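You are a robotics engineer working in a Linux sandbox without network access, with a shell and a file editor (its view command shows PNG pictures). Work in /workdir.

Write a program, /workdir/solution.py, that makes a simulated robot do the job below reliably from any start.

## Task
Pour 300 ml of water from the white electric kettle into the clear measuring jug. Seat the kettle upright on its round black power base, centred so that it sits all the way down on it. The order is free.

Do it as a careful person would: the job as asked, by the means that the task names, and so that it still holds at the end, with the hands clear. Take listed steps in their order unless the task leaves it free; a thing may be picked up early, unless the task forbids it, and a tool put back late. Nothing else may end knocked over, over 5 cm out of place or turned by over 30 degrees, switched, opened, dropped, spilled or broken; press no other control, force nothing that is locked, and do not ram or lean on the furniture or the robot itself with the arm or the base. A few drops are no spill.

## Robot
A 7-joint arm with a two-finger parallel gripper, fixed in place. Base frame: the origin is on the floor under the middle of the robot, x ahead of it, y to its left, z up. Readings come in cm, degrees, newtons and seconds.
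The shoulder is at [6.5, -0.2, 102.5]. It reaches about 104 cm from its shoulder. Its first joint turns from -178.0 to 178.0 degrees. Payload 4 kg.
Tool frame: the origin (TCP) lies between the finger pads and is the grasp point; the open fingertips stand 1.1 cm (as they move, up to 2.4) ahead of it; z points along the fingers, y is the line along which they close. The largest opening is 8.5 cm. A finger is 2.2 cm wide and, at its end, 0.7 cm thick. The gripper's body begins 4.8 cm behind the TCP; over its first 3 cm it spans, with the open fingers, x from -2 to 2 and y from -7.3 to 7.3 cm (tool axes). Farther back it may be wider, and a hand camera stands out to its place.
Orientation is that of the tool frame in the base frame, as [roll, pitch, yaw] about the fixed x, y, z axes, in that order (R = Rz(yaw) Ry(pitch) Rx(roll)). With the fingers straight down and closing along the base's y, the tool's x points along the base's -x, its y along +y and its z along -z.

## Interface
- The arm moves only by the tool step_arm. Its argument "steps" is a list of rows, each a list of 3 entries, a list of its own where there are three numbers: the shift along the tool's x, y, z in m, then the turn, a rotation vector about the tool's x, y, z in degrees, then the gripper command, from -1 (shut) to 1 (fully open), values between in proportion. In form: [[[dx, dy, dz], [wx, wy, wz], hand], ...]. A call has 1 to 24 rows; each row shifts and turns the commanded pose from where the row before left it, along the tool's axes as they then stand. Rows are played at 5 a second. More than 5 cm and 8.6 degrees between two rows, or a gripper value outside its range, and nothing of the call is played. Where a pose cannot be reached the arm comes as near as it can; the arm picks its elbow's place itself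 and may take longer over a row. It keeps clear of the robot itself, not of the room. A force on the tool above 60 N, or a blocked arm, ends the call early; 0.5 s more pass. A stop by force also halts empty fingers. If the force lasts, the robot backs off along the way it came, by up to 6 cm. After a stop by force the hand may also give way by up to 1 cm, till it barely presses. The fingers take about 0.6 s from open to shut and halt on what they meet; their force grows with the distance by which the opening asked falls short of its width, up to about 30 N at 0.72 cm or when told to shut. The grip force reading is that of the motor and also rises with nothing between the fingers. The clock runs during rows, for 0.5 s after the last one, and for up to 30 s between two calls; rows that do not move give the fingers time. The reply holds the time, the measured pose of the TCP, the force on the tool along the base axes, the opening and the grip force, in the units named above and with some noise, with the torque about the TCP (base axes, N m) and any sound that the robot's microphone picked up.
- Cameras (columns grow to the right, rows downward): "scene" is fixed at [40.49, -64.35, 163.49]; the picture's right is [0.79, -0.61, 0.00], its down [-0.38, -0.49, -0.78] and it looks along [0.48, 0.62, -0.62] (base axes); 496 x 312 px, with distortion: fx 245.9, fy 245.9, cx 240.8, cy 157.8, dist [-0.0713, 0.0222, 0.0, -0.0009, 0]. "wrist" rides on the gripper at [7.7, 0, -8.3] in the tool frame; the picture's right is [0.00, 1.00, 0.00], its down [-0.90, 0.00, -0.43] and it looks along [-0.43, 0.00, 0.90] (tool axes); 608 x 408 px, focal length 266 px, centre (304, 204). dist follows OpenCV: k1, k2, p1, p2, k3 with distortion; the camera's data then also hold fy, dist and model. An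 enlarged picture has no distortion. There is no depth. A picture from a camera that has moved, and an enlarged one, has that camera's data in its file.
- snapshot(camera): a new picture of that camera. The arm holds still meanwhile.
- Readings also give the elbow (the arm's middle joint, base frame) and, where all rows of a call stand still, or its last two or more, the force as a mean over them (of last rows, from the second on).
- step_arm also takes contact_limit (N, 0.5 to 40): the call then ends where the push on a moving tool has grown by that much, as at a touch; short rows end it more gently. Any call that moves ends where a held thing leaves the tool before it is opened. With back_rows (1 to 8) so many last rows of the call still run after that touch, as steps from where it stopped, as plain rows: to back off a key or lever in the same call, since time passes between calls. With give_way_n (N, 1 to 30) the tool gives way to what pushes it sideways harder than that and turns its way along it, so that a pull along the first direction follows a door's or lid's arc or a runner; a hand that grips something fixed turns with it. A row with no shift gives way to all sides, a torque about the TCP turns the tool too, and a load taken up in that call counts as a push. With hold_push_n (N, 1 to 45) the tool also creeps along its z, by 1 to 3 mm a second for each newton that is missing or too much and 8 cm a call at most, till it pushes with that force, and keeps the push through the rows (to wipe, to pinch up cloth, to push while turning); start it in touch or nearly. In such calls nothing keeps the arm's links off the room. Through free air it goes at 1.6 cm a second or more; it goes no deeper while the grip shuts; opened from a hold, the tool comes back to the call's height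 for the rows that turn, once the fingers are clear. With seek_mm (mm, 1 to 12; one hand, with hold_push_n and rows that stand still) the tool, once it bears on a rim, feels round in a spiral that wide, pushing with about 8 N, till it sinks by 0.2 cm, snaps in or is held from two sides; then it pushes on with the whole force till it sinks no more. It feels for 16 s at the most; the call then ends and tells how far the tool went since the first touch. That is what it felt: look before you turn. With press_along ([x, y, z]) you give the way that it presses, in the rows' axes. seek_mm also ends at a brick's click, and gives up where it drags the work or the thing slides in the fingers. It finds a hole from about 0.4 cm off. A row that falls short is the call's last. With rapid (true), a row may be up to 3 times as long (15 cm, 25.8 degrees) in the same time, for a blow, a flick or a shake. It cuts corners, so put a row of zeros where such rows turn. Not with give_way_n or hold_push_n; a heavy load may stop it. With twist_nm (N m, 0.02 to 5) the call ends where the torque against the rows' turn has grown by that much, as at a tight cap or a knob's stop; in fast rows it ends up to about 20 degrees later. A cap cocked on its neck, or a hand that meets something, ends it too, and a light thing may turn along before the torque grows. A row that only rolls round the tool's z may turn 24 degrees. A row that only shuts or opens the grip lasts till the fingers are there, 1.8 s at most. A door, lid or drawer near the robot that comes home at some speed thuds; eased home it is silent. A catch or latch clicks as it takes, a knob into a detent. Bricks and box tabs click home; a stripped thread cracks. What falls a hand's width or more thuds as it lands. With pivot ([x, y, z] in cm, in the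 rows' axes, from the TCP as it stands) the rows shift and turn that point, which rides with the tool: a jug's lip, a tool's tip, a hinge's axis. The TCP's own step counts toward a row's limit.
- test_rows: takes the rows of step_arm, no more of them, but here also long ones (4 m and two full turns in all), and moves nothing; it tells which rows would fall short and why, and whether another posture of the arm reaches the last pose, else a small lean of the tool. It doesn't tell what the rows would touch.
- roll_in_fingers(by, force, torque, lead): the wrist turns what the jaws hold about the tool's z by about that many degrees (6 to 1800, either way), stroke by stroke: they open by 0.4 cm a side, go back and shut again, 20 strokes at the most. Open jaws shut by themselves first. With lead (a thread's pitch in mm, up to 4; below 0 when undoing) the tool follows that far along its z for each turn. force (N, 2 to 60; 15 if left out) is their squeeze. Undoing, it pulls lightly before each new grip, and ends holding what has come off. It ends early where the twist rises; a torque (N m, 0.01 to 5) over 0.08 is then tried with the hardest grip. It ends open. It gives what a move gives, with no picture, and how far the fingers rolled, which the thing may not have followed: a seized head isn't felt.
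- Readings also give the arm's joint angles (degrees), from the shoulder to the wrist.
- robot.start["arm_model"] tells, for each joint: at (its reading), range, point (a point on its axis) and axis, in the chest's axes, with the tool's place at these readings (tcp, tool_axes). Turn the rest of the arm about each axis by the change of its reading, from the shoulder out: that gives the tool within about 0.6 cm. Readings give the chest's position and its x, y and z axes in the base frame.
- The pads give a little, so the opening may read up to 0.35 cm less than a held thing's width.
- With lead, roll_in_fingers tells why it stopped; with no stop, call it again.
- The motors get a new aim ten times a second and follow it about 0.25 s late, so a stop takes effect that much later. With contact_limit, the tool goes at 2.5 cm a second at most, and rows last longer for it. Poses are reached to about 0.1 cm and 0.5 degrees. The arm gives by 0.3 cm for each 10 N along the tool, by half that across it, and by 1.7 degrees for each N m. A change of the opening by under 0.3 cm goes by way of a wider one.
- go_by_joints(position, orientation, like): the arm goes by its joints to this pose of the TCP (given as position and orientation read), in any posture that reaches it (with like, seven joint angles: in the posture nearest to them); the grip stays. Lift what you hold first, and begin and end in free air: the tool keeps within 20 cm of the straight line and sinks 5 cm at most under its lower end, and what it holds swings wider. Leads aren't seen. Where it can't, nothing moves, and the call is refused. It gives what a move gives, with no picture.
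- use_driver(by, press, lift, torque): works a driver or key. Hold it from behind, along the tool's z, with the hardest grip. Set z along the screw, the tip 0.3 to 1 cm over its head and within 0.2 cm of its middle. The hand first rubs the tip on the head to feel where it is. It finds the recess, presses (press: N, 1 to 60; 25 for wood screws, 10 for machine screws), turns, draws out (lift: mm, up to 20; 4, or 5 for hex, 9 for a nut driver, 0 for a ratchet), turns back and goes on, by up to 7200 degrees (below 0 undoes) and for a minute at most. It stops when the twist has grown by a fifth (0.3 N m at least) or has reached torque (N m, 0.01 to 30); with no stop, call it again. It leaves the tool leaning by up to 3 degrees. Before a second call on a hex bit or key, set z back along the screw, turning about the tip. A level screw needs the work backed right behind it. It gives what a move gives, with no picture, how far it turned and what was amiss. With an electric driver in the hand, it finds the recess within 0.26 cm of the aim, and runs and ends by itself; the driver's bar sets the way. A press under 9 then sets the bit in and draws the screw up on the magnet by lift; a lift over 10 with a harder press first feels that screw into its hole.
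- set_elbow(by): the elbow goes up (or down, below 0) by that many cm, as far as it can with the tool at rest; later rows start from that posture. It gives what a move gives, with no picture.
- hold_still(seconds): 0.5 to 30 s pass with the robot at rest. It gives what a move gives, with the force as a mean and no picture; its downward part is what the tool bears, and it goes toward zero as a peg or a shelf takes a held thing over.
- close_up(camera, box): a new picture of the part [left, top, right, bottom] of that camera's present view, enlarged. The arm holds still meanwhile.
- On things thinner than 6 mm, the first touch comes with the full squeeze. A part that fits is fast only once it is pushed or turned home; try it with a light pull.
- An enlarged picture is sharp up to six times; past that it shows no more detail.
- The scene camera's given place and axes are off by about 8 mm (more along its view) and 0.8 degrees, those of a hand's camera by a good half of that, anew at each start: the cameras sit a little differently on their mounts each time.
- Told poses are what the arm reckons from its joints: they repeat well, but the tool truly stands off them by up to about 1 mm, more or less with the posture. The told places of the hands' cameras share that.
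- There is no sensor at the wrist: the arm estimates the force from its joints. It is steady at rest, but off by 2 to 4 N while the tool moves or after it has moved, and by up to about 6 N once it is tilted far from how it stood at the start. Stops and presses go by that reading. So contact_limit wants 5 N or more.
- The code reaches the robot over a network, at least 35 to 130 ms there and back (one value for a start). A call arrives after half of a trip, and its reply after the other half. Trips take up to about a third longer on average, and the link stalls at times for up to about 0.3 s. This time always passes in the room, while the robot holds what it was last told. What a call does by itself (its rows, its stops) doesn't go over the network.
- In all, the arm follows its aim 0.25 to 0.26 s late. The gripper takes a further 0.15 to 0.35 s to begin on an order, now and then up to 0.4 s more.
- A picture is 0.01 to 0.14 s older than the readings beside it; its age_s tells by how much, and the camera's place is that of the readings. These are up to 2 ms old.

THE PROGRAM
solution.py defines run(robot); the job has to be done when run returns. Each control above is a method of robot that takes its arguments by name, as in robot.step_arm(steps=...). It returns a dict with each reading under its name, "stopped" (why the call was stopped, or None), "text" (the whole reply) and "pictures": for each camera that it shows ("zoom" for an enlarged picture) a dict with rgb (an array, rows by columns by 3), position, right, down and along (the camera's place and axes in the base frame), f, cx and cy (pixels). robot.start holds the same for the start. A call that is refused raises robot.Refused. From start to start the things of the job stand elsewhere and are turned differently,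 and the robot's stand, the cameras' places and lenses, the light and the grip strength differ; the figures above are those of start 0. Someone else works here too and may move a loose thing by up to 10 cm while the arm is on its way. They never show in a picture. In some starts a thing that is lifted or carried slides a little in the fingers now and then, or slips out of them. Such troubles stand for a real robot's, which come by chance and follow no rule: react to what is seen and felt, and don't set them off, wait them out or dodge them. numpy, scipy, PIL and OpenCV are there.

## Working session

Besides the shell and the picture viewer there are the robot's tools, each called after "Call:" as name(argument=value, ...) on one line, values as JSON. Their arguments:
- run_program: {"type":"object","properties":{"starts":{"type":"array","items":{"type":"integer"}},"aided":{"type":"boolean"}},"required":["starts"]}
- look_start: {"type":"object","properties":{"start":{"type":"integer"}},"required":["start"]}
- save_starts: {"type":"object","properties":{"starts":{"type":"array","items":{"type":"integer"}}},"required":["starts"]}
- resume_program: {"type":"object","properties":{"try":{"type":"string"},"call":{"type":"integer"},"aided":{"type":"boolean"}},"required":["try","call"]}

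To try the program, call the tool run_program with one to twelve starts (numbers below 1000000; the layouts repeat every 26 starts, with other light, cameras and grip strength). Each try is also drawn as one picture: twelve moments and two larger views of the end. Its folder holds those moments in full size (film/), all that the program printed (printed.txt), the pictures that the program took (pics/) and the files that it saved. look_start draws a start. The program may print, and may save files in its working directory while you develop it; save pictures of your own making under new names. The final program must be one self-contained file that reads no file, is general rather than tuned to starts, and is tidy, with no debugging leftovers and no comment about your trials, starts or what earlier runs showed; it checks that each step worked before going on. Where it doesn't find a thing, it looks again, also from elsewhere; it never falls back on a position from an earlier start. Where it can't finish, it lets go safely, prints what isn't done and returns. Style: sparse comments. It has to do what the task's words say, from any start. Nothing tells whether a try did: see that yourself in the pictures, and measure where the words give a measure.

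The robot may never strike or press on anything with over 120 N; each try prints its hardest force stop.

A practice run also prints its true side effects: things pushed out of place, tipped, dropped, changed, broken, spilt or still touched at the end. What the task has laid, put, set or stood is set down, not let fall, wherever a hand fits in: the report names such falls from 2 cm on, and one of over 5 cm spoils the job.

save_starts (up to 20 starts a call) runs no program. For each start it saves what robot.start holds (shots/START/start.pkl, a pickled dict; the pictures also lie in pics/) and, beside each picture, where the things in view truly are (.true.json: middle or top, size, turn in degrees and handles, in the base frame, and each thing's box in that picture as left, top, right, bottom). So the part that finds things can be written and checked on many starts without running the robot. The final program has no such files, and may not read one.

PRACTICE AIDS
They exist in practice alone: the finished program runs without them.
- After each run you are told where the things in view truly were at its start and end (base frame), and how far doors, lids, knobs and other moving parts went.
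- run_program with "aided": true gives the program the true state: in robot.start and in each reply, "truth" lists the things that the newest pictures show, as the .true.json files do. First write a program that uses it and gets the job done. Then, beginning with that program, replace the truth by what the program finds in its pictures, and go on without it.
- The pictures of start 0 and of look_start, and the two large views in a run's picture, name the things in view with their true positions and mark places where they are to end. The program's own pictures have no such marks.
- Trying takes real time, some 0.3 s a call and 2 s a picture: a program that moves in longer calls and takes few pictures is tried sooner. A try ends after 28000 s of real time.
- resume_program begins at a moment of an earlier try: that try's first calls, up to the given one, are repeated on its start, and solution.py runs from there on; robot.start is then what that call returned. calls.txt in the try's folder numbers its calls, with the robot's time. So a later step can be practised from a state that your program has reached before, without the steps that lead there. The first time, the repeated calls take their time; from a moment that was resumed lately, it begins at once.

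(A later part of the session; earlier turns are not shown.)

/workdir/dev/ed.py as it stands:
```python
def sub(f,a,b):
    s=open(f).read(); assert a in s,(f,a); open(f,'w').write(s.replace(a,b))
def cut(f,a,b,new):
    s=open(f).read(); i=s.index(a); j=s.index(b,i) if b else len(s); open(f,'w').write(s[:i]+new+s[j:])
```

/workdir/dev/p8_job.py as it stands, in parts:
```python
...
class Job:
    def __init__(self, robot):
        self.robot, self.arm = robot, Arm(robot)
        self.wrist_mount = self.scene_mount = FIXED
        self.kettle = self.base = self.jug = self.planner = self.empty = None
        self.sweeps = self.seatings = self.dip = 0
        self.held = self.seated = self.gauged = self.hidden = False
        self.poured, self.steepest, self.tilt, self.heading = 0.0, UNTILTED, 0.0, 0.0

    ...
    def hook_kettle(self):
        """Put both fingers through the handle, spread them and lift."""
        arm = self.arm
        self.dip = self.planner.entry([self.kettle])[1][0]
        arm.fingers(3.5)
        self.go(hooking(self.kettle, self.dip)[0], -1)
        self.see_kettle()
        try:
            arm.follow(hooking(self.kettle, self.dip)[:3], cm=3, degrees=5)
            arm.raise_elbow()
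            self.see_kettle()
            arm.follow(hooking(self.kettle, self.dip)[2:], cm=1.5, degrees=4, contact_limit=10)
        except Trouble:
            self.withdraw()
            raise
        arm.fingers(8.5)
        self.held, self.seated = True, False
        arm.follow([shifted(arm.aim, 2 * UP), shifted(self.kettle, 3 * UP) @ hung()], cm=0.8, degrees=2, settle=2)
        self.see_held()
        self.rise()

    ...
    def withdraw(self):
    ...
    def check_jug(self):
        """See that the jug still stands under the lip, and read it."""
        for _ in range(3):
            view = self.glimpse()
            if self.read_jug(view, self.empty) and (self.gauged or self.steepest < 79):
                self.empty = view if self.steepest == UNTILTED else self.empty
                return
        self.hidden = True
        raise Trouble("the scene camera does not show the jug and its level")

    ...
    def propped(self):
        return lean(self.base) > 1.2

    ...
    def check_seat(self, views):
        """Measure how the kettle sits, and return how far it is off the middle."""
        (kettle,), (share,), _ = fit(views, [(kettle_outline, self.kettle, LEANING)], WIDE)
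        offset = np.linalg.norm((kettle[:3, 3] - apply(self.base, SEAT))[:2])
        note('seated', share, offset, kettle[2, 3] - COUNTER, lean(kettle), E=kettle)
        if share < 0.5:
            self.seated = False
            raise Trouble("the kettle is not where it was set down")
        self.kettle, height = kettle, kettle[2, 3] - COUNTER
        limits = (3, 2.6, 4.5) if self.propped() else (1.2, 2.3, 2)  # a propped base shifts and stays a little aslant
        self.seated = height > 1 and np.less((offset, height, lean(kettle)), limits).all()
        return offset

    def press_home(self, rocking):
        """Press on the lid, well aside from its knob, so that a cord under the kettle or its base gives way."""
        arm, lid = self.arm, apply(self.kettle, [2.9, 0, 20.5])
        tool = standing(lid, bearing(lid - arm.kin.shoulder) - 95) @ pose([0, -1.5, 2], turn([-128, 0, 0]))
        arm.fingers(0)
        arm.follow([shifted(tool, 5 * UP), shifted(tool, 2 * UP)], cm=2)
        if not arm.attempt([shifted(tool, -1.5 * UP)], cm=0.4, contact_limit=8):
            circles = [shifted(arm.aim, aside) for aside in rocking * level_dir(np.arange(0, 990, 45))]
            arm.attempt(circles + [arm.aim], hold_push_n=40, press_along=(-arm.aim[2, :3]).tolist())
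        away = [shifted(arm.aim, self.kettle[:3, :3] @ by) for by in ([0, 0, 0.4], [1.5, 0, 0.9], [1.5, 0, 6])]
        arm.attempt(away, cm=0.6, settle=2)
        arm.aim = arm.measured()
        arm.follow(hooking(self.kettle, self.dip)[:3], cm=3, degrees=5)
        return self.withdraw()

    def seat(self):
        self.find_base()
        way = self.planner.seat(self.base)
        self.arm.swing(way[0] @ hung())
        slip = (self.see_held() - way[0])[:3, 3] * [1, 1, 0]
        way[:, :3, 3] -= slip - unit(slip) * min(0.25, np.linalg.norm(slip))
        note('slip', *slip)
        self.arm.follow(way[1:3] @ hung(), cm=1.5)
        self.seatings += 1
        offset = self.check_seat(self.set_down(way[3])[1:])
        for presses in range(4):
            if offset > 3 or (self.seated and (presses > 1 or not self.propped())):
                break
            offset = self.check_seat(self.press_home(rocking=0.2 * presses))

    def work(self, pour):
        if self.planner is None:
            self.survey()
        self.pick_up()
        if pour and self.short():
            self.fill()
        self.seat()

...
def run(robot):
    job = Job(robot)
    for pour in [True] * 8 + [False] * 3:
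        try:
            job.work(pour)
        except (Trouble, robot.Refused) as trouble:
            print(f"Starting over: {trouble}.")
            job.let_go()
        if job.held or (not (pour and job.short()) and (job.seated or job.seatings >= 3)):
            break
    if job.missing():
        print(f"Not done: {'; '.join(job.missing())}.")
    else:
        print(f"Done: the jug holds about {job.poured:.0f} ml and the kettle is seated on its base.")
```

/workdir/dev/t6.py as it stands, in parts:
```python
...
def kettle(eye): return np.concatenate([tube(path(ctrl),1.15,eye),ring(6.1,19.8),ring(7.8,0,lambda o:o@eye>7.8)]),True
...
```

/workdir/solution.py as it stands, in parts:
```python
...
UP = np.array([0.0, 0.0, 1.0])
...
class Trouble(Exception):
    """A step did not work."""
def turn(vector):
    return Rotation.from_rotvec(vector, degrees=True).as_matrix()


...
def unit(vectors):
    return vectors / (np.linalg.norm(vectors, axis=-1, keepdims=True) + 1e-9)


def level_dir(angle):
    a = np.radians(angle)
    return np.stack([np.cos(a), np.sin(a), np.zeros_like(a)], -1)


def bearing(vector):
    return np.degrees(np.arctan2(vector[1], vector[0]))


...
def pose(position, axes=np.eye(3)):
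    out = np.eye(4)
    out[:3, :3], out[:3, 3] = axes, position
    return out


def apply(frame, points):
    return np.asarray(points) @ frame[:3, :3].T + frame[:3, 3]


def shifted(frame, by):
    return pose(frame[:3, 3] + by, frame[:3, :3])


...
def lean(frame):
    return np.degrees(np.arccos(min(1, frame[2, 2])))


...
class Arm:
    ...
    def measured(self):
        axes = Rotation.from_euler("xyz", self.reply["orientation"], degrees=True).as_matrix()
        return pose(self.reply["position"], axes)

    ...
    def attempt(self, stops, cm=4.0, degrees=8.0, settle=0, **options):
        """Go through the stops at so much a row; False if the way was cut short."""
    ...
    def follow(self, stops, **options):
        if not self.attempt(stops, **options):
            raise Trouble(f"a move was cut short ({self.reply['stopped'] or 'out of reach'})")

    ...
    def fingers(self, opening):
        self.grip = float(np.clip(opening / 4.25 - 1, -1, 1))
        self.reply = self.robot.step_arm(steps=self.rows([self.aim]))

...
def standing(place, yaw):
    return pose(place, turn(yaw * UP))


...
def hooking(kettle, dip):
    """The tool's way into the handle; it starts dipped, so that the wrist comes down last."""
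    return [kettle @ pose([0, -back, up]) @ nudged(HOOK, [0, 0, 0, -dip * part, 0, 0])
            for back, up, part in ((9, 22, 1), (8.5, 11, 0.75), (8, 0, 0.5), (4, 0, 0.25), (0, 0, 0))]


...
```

```bash
cd /workdir/runs; for s in 1078 1085 1086; do echo == $s; awk '{printf "%s:%s:%s ", $1,$2,substr($4,1,4)}' 056_start$s/calls.txt | tr ' ' '\n' | tail -n +130 | tr '\n' ' ' | cut -c1-2600; echo; ls 056_start$s/pics | wc -l; ls 056_start$s/pics | grep png | tail -70 | tr '\n' ' '; done
```

```text
== 1078
130:179.7:clos 131:181.1:step 132:186.7:step 133:191.7:step 134:191.8:snap 135:197.0:step 136:197.9:set_ 137:198.0:snap 138:200.9:step 139:201.7:step 140:202.8:hold 141:203.9:step 142:205.0:hold 143:205.8:step 144:206.9:hold 145:207.7:step 146:208.8:hold 147:209.6:step 148:210.7:hold 149:212.1:step 150:213.3:step 151:213.4:snap 152:214.8:step 153:214.9:snap 154:216.3:step 155:216.4:snap 156:217.8:step 157:217.9:snap 158:219.3:step 159:219.4:snap 160:220.7:step 161:223.2:step 162:225.7:step 163:231.4:step 164:235.0:step 165:238.8:step 166:240.2:step 167:241.2:step 168:241.3:snap 169:242.7:step 170:242.8:snap 171:244.2:step 172:244.3:snap 173:245.8:step 174:248.2:step 175:250.7:step 176:256.5:step 177:260.1:step 178:264.0:step 179:265.2:step 180:266.0:step 181:266.1:snap 182:267.5:step 183:267.6:snap 184:269.0:step 185:269.1:snap 186:270.5:step 187:272.8:step 188:275.4:step 189:281.1:step 190:284.7:step 191:288.5:step 192:289.9:step 193:290.7:step 194:290.7:snap 195:292.1:step 196:292.2:snap 197:293.6:step 198:293.7:snap 199:295.2:step 200:297.5:step 201:300.0:step 202:305.6:step 203:309.2:step 204:313.0:step 205:314.2:step 206:315.0:step 207:315.1:snap 208:316.5:step 209:316.6:snap 210:318.2:step 211:318.3:snap 212:319.1:step 213:319.2:test 214:320.4:step 215:321.9:set_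 216:323.9:go_b 217:323.9:snap 218:326.4:step 219:326.5:snap 220:330.5:step 221:332.1:step 222:334.9:step 223:334.9:snap 224:337.0:step 225:342.0:step 226:342.1:snap 227:347.3:step 228:347.4:snap 229:350.2:step 230:351.0:step 231:352.0:hold 232:353.2:step 233:354.3:hold 234:355.1:step 235:356.2:hold 236:357.0:step 237:358.1:hold 238:359.7:step 239:360.8:hold 240:363.5:step 241:364.7:step 242:364.8:snap 243:366.2:step 244:366.3:snap 245:367.7:step 246:367.8:snap 247:369.2:step 248:369.2:snap 249:370.6:step 250:370.7:snap 251:372.2:step 252:374.8:step 253:377.4:step 254:383.1:step 255:386.7:step 256:390.5:step 257:391.7:step 258:392.5:step 259:392.6:snap 260:394.0:step 261:394.1:snap 262:395.5:step 263:395.6:snap 264:397.1:step 265:399.4:step 266:401.8:step 267:407.5:step 268:411.1:step 269:415.0:step 270:416.2:step 271:417.0:step 272:417.1:snap 273:418.5:step 274:418.6:snap 275:420.0:step 276:420.1:snap 

144
005_wrist.png 008_wrist.png 011_wrist.png 014_wrist.png 019_wrist.png 023_wrist.png 028_wrist.png 031_wrist.png 034_wrist.png 038_wrist.png 042_wrist.png 046_wrist.png 047_zoom.png 051_wrist.png 052_zoom.png 056_wrist.png 057_zoom.png 062_wrist.png 063_zoom.png 064_scene.png 069_wrist.png 071_wrist.png 078_wrist.png 088_wrist.png 091_wrist.png 096_wrist.png 103_wrist.png 106_zoom.png 111_zoom.png 114_wrist.png 122_zoom.png 130_zoom.png 139_zoom.png 147_zoom.png 155_zoom.png 161_wrist.png 164_wrist.png 179_wrist.png 182_wrist.png 184_wrist.png 186_wrist.png 188_wrist.png 198_wrist.png 200_wrist.png 203_wrist.png 213_wrist.png 215_wrist.png 217_wrist.png 228_wrist.png 230_wrist.png 232_wrist.png 242_wrist.png 244_wrist.png 246_wrist.png 253_wrist.png 255_wrist.png 259_wrist.png 263_wrist.png 265_wrist.png 280_wrist.png 282_wrist.png 284_wrist.png 286_wrist.png 288_wrist.png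 298_wrist.png 300_wrist.png 302_wrist.png 312_wrist.png 314_wrist.png 316_wrist.png == 1085
130:177.0:step 131:179.0:hold 132:182.0:step 133:182.0:clos 134:184.2:step 135:185.9:step 136:189.0:hold 137:190.7:step 138:192.8:hold 139:195.6:step 140:195.6:clos 141:197.8:step 142:199.5:step 143:202.5:hold 144:204.1:step 145:206.1:hold 146:208.9:step 147:209.0:clos 148:211.1:step 149:216.6:step 150:219.3:step 151:219.4:snap 152:223.0:step 153:223.0:snap 154:225.8:step 155:226.6:step 156:227.6:hold 157:228.8:step 158:229.8:hold 159:230.6:step 160:231.6:hold 161:232.4:step 162:233.5:hold 163:234.2:step 164:235.3:hold 165:236.0:step 166:237.3:hold 167:238.0:step 168:239.1:hold 169:240.4:step 170:241.6:step 171:241.7:snap 172:243.0:step 173:243.1:snap 174:244.4:step 175:244.5:snap 176:245.8:step 177:245.9:snap 178:247.2:step 179:247.3:snap 180:248.6:step 181:250.6:step 182:252.9:step 183:258.6:step 184:262.1:step 185:265.9:step 186:267.2:step 187:268.0:step 188:268.0:snap 189:269.4:step 190:269.5:snap 191:270.8:step 192:270.9:snap 193:272.3:step 194:274.8:step 195:277.2:step 196:282.8:step 197:286.4:step 198:290.1:step 199:291.4:step 200:292.2:step 201:292.2:snap 202:293.6:step 203:293.7:snap 204:295.0:step 205:295.1:snap 206:296.3:step 207:298.8:step 208:301.2:step 209:306.9:step 210:310.4:step 211:314.0:step 212:315.3:step 213:316.1:step 214:316.1:snap 215:317.5:step 216:317.6:snap 217:318.9:step 218:319.0:snap 219:320.2:step 220:322.6:step 221:325.1:step 222:330.8:step 223:334.3:step 224:337.8:step 225:339.0:step 226:339.7:step 227:339.8:snap 228:341.1:step 229:341.2:snap 230:343.6:step 231:343.6:snap 232:345.4:step 233:345.4:test 234:346.2:step 235:346.2:snap 236:348.7:step 237:348.7:snap 238:352.7:step 239:354.2:step 240:357.0:step 241:357.0:snap 242:359.0:step 243:363.2:step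 244:363.2:snap 245:366.8:step 246:367.7:set_ 247:367.7:snap 248:370.5:step 249:371.3:step 250:372.3:hold 251:373.5:step 252:374.5:hold 253:376.1:step 254:377.3:step 255:377.3:snap 256:378.7:step 257:378.7:snap 258:380.1:step 259:380.1:snap 260:381.6:step 261:381.6:snap 262:383.1:step 263:383.2:snap 264:384.6:step 265:386.7:step 266:389.1:step 267:394.8:step 268:398.3:step 269:401.9:step 270:403.1:step 271:403.9:step 272:403.9:snap 273:405.4:step 274:405.5:snap 275:407.0:step 276:407.1:snap 277:408.3:step 278:410.3:step 279:412.8:step 280:418.5:step 281:422.0:step 282:425.5:step 283:426.8:step 284:427.6:step 285:427.6:snap 286:429.0:step 287:429.1:snap 288:430.5:step 289:430.6:snap 290:432.1:step 291:434.2:step 292:436.7:step 293:442.4:step 294:445.9:step 295:449.3:step 296:450.4:step 297:451.2:step 298:451.2:snap 299:452.6:step 300:452.6:snap 301:454.0:step 302:454.1:snap 303:4

202
125_wrist.png 132_zoom.png 140_zoom.png 149_zoom.png 157_zoom.png 165_zoom.png 174_zoom.png 178_wrist.png 181_wrist.png 200_wrist.png 202_wrist.png 204_wrist.png 206_wrist.png 208_wrist.png 219_wrist.png 221_wrist.png 223_wrist.png 234_wrist.png 236_wrist.png 238_wrist.png 248_wrist.png 250_wrist.png 252_wrist.png 262_wrist.png 264_wrist.png 266_wrist.png 270_wrist.png 273_wrist.png 277_wrist.png 280_wrist.png 284_wrist.png 292_wrist.png 294_wrist.png 296_wrist.png 298_wrist.png 300_wrist.png 310_wrist.png 312_wrist.png 314_wrist.png 324_wrist.png 326_wrist.png 328_wrist.png 338_wrist.png 340_wrist.png 342_wrist.png 352_wrist.png 354_wrist.png 356_wrist.png 361_wrist.png 363_wrist.png 367_wrist.png 370_wrist.png 372_wrist.png 383_wrist.png 385_wrist.png 387_wrist.png 389_wrist.png 391_wrist.png 401_wrist.png 403_wrist.png 405_wrist.png 414_wrist.png 416_wrist.png 418_wrist.png 428_wrist.png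 430_wrist.png 432_wrist.png 442_wrist.png 444_wrist.png 446_wrist.png == 1086
130:176.0:step 131:178.0:hold 132:180.4:step 133:180.5:clos 134:182.3:step 135:184.0:step 136:187.1:hold 137:188.7:step 138:190.8:hold 139:193.0:step 140:193.1:clos 141:194.7:step 142:200.2:step 143:201.0:step 144:206.4:step 145:207.9:step 146:208.0:snap 147:213.2:step 148:213.3:snap 149:215.9:step 150:216.7:step 151:217.8:hold 152:218.9:step 153:220.0:hold 154:220.8:step 155:221.9:hold 156:222.7:step 157:223.7:hold 158:224.5:step 159:225.6:hold 160:227.0:step 161:228.1:step 162:228.2:snap 163:229.6:step 164:229.7:snap 165:231.3:step 166:231.3:snap 167:232.7:step 168:232.8:snap 169:234.3:step 170:234.4:snap 171:235.7:step 172:237.9:step 173:240.4:step 174:246.1:step 175:249.7:step 176:253.5:step 177:254.6:step 178:255.4:step 179:255.5:snap 180:256.9:step 181:257.0:snap 182:258.4:step 183:258.4:snap 184:259.7:step 185:261.7:step 186:264.2:step 187:269.9:step 188:273.5:step 189:277.4:step 190:278.8:step 191:279.6:step 192:279.6:snap 193:281.1:step 194:281.1:snap 195:282.5:step 196:282.6:snap 197:284.1:step 198:286.4:go_b 199:291.6:go_b 200:291.7:test 201:296.5:step 202:296.6:snap 203:296.7:test 204:297.9:step 205:298.0:snap 206:298.0:test 207:299.4:step 208:299.5:snap 209:299.6:test 210:300.8:step 211:301.6:set_ 212:301.7:snap 213:301.8:test 214:303.2:step 215:304.1:set_ 216:304.1:snap 217:304.2:test 218:305.4:step 219:306.3:set_ 220:306.4:test 221:307.4:step 222:308.2:set_ 223:308.3:snap 224:308.4:test 225:309.8:step 226:311.9:set_ 227:312.0:snap 228:312.1:test 229:313.6:step 230:313.7:snap 231:313.8:test 232:315.1:step 233:315.2:snap 234:315.3:test 235:316.9:step 236:317.8:set_ 237:317.8:snap 238:317.9:test 239:319.3:step 240:321.2:set_ 241:321.3:snap 242:326.1:test 243:328.7:step 244:328.8:snap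 245:328.8:clos 246:330.4:step 247:330.4:test 248:333.8:step 249:333.9:test 250:337.2:step 251:337.3:test 252:342.9:step 253:343.0:snap 254:345.4:step 255:345.4:snap 256:349.7:step 257:351.0:step 258:353.8:step 259:353.9:snap 260:355.9:step 261:360.8:step 262:360.9:snap 263:364.0:step 264:364.1:snap 265:369.2:step 266:369.3:snap 267:372.1:step 268:372.9:step 269:373.9:hold 270:375.1:step 271:376.2:hold 272:377.0:step 273:378.1:hold 274:378.8:step 275:379.9:hold 276:380.7:step 277:381.8:hold 278:382.6:step 279:383.6:hold 280:384.4:step 281:385.5:hold 282:386.3:step 283:387.4:hold 284:389.0:step 285:390.1:hold 286:392.4:step 287:393.6:step 288:393.6:snap 289:395.0:step 290:395.1:snap 291:396.5:step 292:396.6:snap 293:398.0:step 294:398.1:snap 295:399.7:step 296:399.7:snap 297:401.2:step 298:403.2:step 299:405.9:step 300:411.6:step 301:415.1:step 302:418.5:step 303:4

160
040_wrist.png 043_wrist.png 048_wrist.png 052_wrist.png 053_zoom.png 057_wrist.png 058_zoom.png 062_wrist.png 063_zoom.png 067_wrist.png 068_zoom.png 069_scene.png 078_wrist.png 080_wrist.png 088_wrist.png 099_wrist.png 102_wrist.png 107_wrist.png 114_wrist.png 116_zoom.png 121_zoom.png 124_wrist.png 132_zoom.png 140_zoom.png 149_zoom.png 157_zoom.png 165_zoom.png 172_wrist.png 175_wrist.png 190_wrist.png 192_wrist.png 194_wrist.png 196_wrist.png 198_wrist.png 209_wrist.png 211_wrist.png 213_wrist.png 223_wrist.png 225_wrist.png 227_wrist.png 234_wrist.png 237_wrist.png 240_wrist.png 245_wrist.png 249_wrist.png 256_wrist.png 260_wrist.png 263_wrist.png 266_wrist.png 271_wrist.png 275_wrist.png 278_wrist.png 279_zoom.png 288_wrist.png 290_wrist.png 294_wrist.png 298_wrist.png 300_wrist.png 302_wrist.png 325_wrist.png 328_wrist.png 330_wrist.png 332_wrist.png 334_wrist.png 344_wrist.png 346_wrist.png 348_wrist.png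 358_wrist.png 360_wrist.png 362_wrist.png 
```

```bash
cd /workdir/dev; grep -n "class Arm" -A95 p6*.py | cut -d- -f2- | head -120; ls p*.py; cat fin.sh
```

```text
p0_head.py
p1_kin.py
p2_arm.py
p3_view.py
p4_fit.py
p5_things.py
p6_tall.py
p7_plan.py
p8_job.py
#!/bin/sh
cd /workdir/dev; cat p0_head.py p1_kin.py p2_arm.py p3_view.py p4_fit.py p5_things.py p6_tall.py p7_plan.py p8_job.py | grep -v '^ *note(' > ../solution.py; python3 -m py_compile ../solution.py
```

```bash
cd /workdir/dev; cat p2_arm.py; cat p0_head.py | head -30; cat ed.py
```

```text
def lowest(tools):
    return (placed(tools, HAND_BALLS)[..., 2] - HAND_BALLS[:, 3]).min(1)


class Arm:
    """Moves the tool to absolute poses and keeps track of the commanded one."""

    def __init__(self, robot):
        self.robot = robot
        self.kin = Kinematics(robot.start)
        self.reply = robot.start
        self.aim = self.measured()
        self.grip = 1.0

    def measured(self):
        axes = Rotation.from_euler("xyz", self.reply["orientation"], degrees=True).as_matrix()
        return pose(self.reply["position"], axes)

    def joints(self):
        return np.array(self.reply["joint angles"], float)

    def rows(self, poses):
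        rows, before = [], self.aim
        for after in poses:
            step = np.linalg.inv(before) @ after
            rows.append([(step[:3, 3] / 100).tolist(), turn_of(step[:3, :3]).tolist(), self.grip])
            before = after
        return rows

    def attempt(self, stops, cm=4.0, degrees=8.0, settle=0, **options):
        """Go through the stops at so much a row; False if the way was cut short."""
        poses = densify(self.aim, stops, cm, degrees)
        poses += poses[-1:] * settle
        for i in range(0, len(poses), 24):
            part = poses[i:i + 24]
            self.reply = self.robot.step_arm(steps=self.rows(part), **options)
            if self.reply["stopped"] or "out of reach" in self.reply["text"]:
                self.aim = self.measured()
                return False
            self.aim = part[-1]
        return True

    def follow(self, stops, **options):
        if not self.attempt(stops, **options):
            raise Trouble(f"a move was cut short ({self.reply['stopped'] or 'out of reach'})")

    def reachable(self, stops):
        return "every row is in reach" in self.robot.test_rows(steps=self.rows(stops))["text"]

    def fingers(self, opening):
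        self.grip = float(np.clip(opening / 4.25 - 1, -1, 1))
        self.reply = self.robot.step_arm(steps=self.rows([self.aim]))

    def push(self):
        """The upward force on the tool at rest."""
        self.reply = self.robot.hold_still(seconds=0.5)
        return self.reply["mean force"][2]

    def raise_elbow(self):
        top = self.kin.forward(self.kin.inverse(self.aim[None], 1))[1][0, 3]
        if np.linalg.norm(top - self.reply["elbow"]) > 5:
            try:
                self.reply = self.robot.set_elbow(by=max(1.0, float(top[2] - self.reply["elbow"][2]) + 0.5))
            except self.robot.Refused:
                pass

    def hop(self, q, halvings=2):
        """Go by joints to a posture, in halves where the whole way is refused."""
        goal = self.kin.forward(q[None])[0][0]
        angles = Rotation.from_matrix(goal[:3, :3]).as_euler("xyz", degrees=True)
        try:
            self.reply = self.robot.go_by_joints(position=goal[:3, 3].tolist(), orientation=angles.tolist(),
                                                 like=q.tolist())
        except self.robot.Refused:
            half = (self.joints() + q) / 2
            clear = halvings > 0 and lowest(self.kin.forward(half[None])[0])[0] > OVERHEAD
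            return clear and self.hop(half, halvings - 1) and self.hop(q, halvings - 1)
        self.aim = self.measured()
        return not self.reply["stopped"]

    def glide(self, q, *beyond):
        """Follow the way that evenly turning joints would take, raised where the hand would hang low."""
        change = np.abs(q - self.joints())
        count = int(min(change.max() / 15 + 1, 22))
        way = self.kin.forward(np.linspace(self.joints(), q, count + 1)[1:])[0]
        way[:, 2, 3] += np.maximum(0, OVERHEAD - lowest(way))
        for part in np.array_split([*way[:count - len(beyond)], *beyond], int(change[0] / 60 + 1)):
            if not (self.reachable(part) and self.attempt(part)):
                return False
            self.raise_elbow()
        return True

    def travel(self, goal, bend, slack=60):
        """Take the empty hand to a pose in free air, with the joints within slack of their planned angles."""
        now, q = self.joints(), self.kin.inverse(goal[None], bend)[0]
        if bend * now[5] < 0:
            # The wrist is bent over to its other side high up, where nothing is in its way.
            move = self.glide if bend < 0 else self.hop
            if move(np.r_[now[0] - now[2], 12, 0, 62, now[4], -35 * bend, now[6]]):
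                move(np.r_[self.joints()[:5], 55 * bend, self.joints()[6]])
        if bend * self.joints()[5] > 0 and self.glide(q, goal):
            return np.abs(self.joints() - q).max() < slack or self.hop(q, 0) or np.abs(self.joints() - q).max() < 100
        return self.hop(q)

    def swing(self, goal):
        """Take the level hand to a pose by circling the shoulder, with room left for the elbow."""
        reach = [tool[:3, 3] - self.kin.shoulder for tool in (self.aim, goal)]
        ends = [(bearing(r), np.hypot(*r[:2]), r[2], wrap(bearing(tool[:3, 2]) - bearing(r)))
                for r, tool in zip(reach, (self.aim, goal))]
        way = []
        for around, radius, height, aside in np.linspace(*ends, 12)[1:-1]:
            along, across = self.kin.hand * level_dir(aside)[:2]
            radius = max(radius, along + np.sqrt(max(0, 29 ** 2 - across ** 2)))
            way.append(pose(self.kin.shoulder + radius * level_dir(around) + height * UP,
                            turn((around + aside - bearing(goal[:3, 2])) * UP) @ goal[:3, :3]))
        self.follow(way + [goal], cm=2.5, degrees=5)
        self.raise_elbow()
"""Pour 300 ml from the kettle into the measuring jug, then seat the kettle on its base.

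Lengths are in cm and angles in degrees, in the robot's base frame.
"""
import cv2
import numpy as np
from scipy.interpolate import CubicSpline
from scipy.ndimage import gaussian_filter1d
from scipy.optimize import least_squares
from scipy.spatial import KDTree
from scipy.spatial.transform import Rotation

UP = np.array([0.0, 0.0, 1.0])
COUNTER = 88.0
OVERHEAD = COUNTER + 26


class Trouble(Exception):
    """A step did not work."""


def turn(vector):
    return Rotation.from_rotvec(vector, degrees=True).as_matrix()


def turn_of(matrix):
    return Rotation.from_matrix(matrix).as_rotvec(degrees=True)


def unit(vectors):
def sub(f,a,b):
    s=open(f).read(); assert a in s,(f,a); open(f,'w').write(s.replace(a,b))
def cut(f,a,b,new):
    s=open(f).read(); i=s.index(a); j=s.index(b,i) if b else len(s); open(f,'w').write(s[:i]+new+s[j:])
```

```bash
cd /workdir/dev; cp p8_job.py old6_job.py; python3 - <<'E'
from ed import *
f='p8_job.py'
sub(f,"self.held = self.seated = self.gauged = self.hidden = False","self.held = self.seated = self.settled = self.gauged = self.hidden = False")
sub(f,"self.held, self.seated = True, False","self.held, self.seated, self.settled = True, False, False")
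sub(f,'''            self.seated = False
            raise Trouble("the kettle is not where it was set down")''','''            self.seated = self.settled = False
            raise Trouble("the kettle is not where it was set down")''')
sub(f,'''        self.seated = height > 1 and np.less((offset, height, lean(kettle)), limits).all()
''','''        self.seated = height > 1 and np.less((offset, height, lean(kettle)), limits).all()
        self.settled = self.seated or (self.propped() and offset < 3 and lean(kettle) < 12)
''')
cut(f,"    def press_home(self, rocking):","    def seat(self):",'''    def press_home(self):
        """Press on the lid beside its knob and rock a little, so that a cord under the base gives way."""
        arm, lid = self.arm, apply(self.kettle, [1.8, 0, 20.7])
        tool = standing(lid, bearing(lid - arm.kin.shoulder) - 95) @ pose([0, -1.5, 2], turn([-128, 0, 0]))
        arm.fingers(0)
        arm.follow([shifted(tool, 5 * UP), shifted(tool, 2 * UP)], cm=2)
        if not arm.attempt([shifted(tool, -1.5 * UP)], cm=0.4, contact_limit=8):
            circles = [shifted(arm.aim, aside) for aside in 0.4 * level_dir(np.arange(0, 990, 45))]
            arm.attempt(circles + [arm.aim], hold_push_n=40, press_along=(-arm.aim[2, :3]).tolist())
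        arm.attempt([shifted(arm.aim, 1.6 * UP)], cm=0.4, settle=2)
        aside = 1.5 * unit(self.kettle[:3, 0] * [1, 1, 0])  # out from under the knob, once the push is off
        arm.attempt([shifted(arm.aim, aside + rise * UP) for rise in (0.5, 5)], cm=0.6, settle=2)
        arm.aim = arm.measured()
        arm.follow(hooking(self.kettle, self.dip)[:3], cm=3, degrees=5)
        return self.withdraw()

''')
cut(f,"        for presses in range(4):","    def work(self, pour):",'''        for _ in range(3):
            if self.propped() and self.settled and not self.seated and offset < 1.6:
                offset = self.check_seat(self.press_home())

''')
sub(f,"(job.seated or job.seatings >= 3)","(job.settled or job.seatings >= 3)")
E
./fin.sh; diff old6_job.py p8_job.py; cp ../solution.py sol_v057.py; python3 -c "
import ast,sys
ast.parse(open('/workdir/solution.py').read())"; python3 -m pyflakes ../solution.py 2>/dev/null | head; grep -n "^def unit" -A3 ../solution.py
```

```text
14c14
<         self.held = self.seated = self.gauged = self.hidden = False
---
>         self.held = self.seated = self.settled = self.gauged = self.hidden = False
174c174
<         self.held, self.seated = True, False
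---
>         self.held, self.seated, self.settled = True, False, False
317c317
<             self.seated = False
---
>             self.seated = self.settled = False
321a322
>         self.settled = self.seated or (self.propped() and offset < 3 and lean(kettle) < 12)
324,326c325,327
<     def press_home(self, rocking):
<         """Press on the lid, well aside from its knob, so that a cord under the kettle or its base gives way."""
<         arm, lid = self.arm, apply(self.kettle, [2.9, 0, 20.5])
---
>     def press_home(self):
>         """Press on the lid beside its knob and rock a little, so that a cord under the base gives way."""
>         arm, lid = self.arm, apply(self.kettle, [1.8, 0, 20.7])
331c332
<             circles = [shifted(arm.aim, aside) for aside in rocking * level_dir(np.arange(0, 990, 45))]
---
>             circles = [shifted(arm.aim, aside) for aside in 0.4 * level_dir(np.arange(0, 990, 45))]
333,334c334,336
<         away = [shifted(arm.aim, self.kettle[:3, :3] @ by) for by in ([0, 0, 0.4], [1.5, 0, 0.9], [1.5, 0, 6])]
<         arm.attempt(away, cm=0.6, settle=2)
---
>         arm.attempt([shifted(arm.aim, 1.6 * UP)], cm=0.4, settle=2)
>         aside = 1.5 * unit(self.kettle[:3, 0] * [1, 1, 0])  # out from under the knob, once the push is off
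>         arm.attempt([shifted(arm.aim, aside + rise * UP) for rise in (0.5, 5)], cm=0.6, settle=2)
349,352c351,353
<         for presses in range(4):
<             if offset > 3 or (self.seated and (presses > 1 or not self.propped())):
<                 break
<             offset = self.check_seat(self.press_home(rocking=0.2 * presses))
---
>         for _ in range(3):
>             if self.propped() and self.settled and not self.seated and offset < 1.6:
>                 offset = self.check_seat(self.press_home())
389c390
<         if job.held or (not (pour and job.short()) and (job.seated or job.seatings >= 3)):
---
>         if job.held or (not (pour and job.short()) and (job.settled or job.seatings >= 3)):
30:def unit(vectors):
31-    return vectors / (np.linalg.norm(vectors, axis=-1, keepdims=True) + 1e-9)
32-
33-
```

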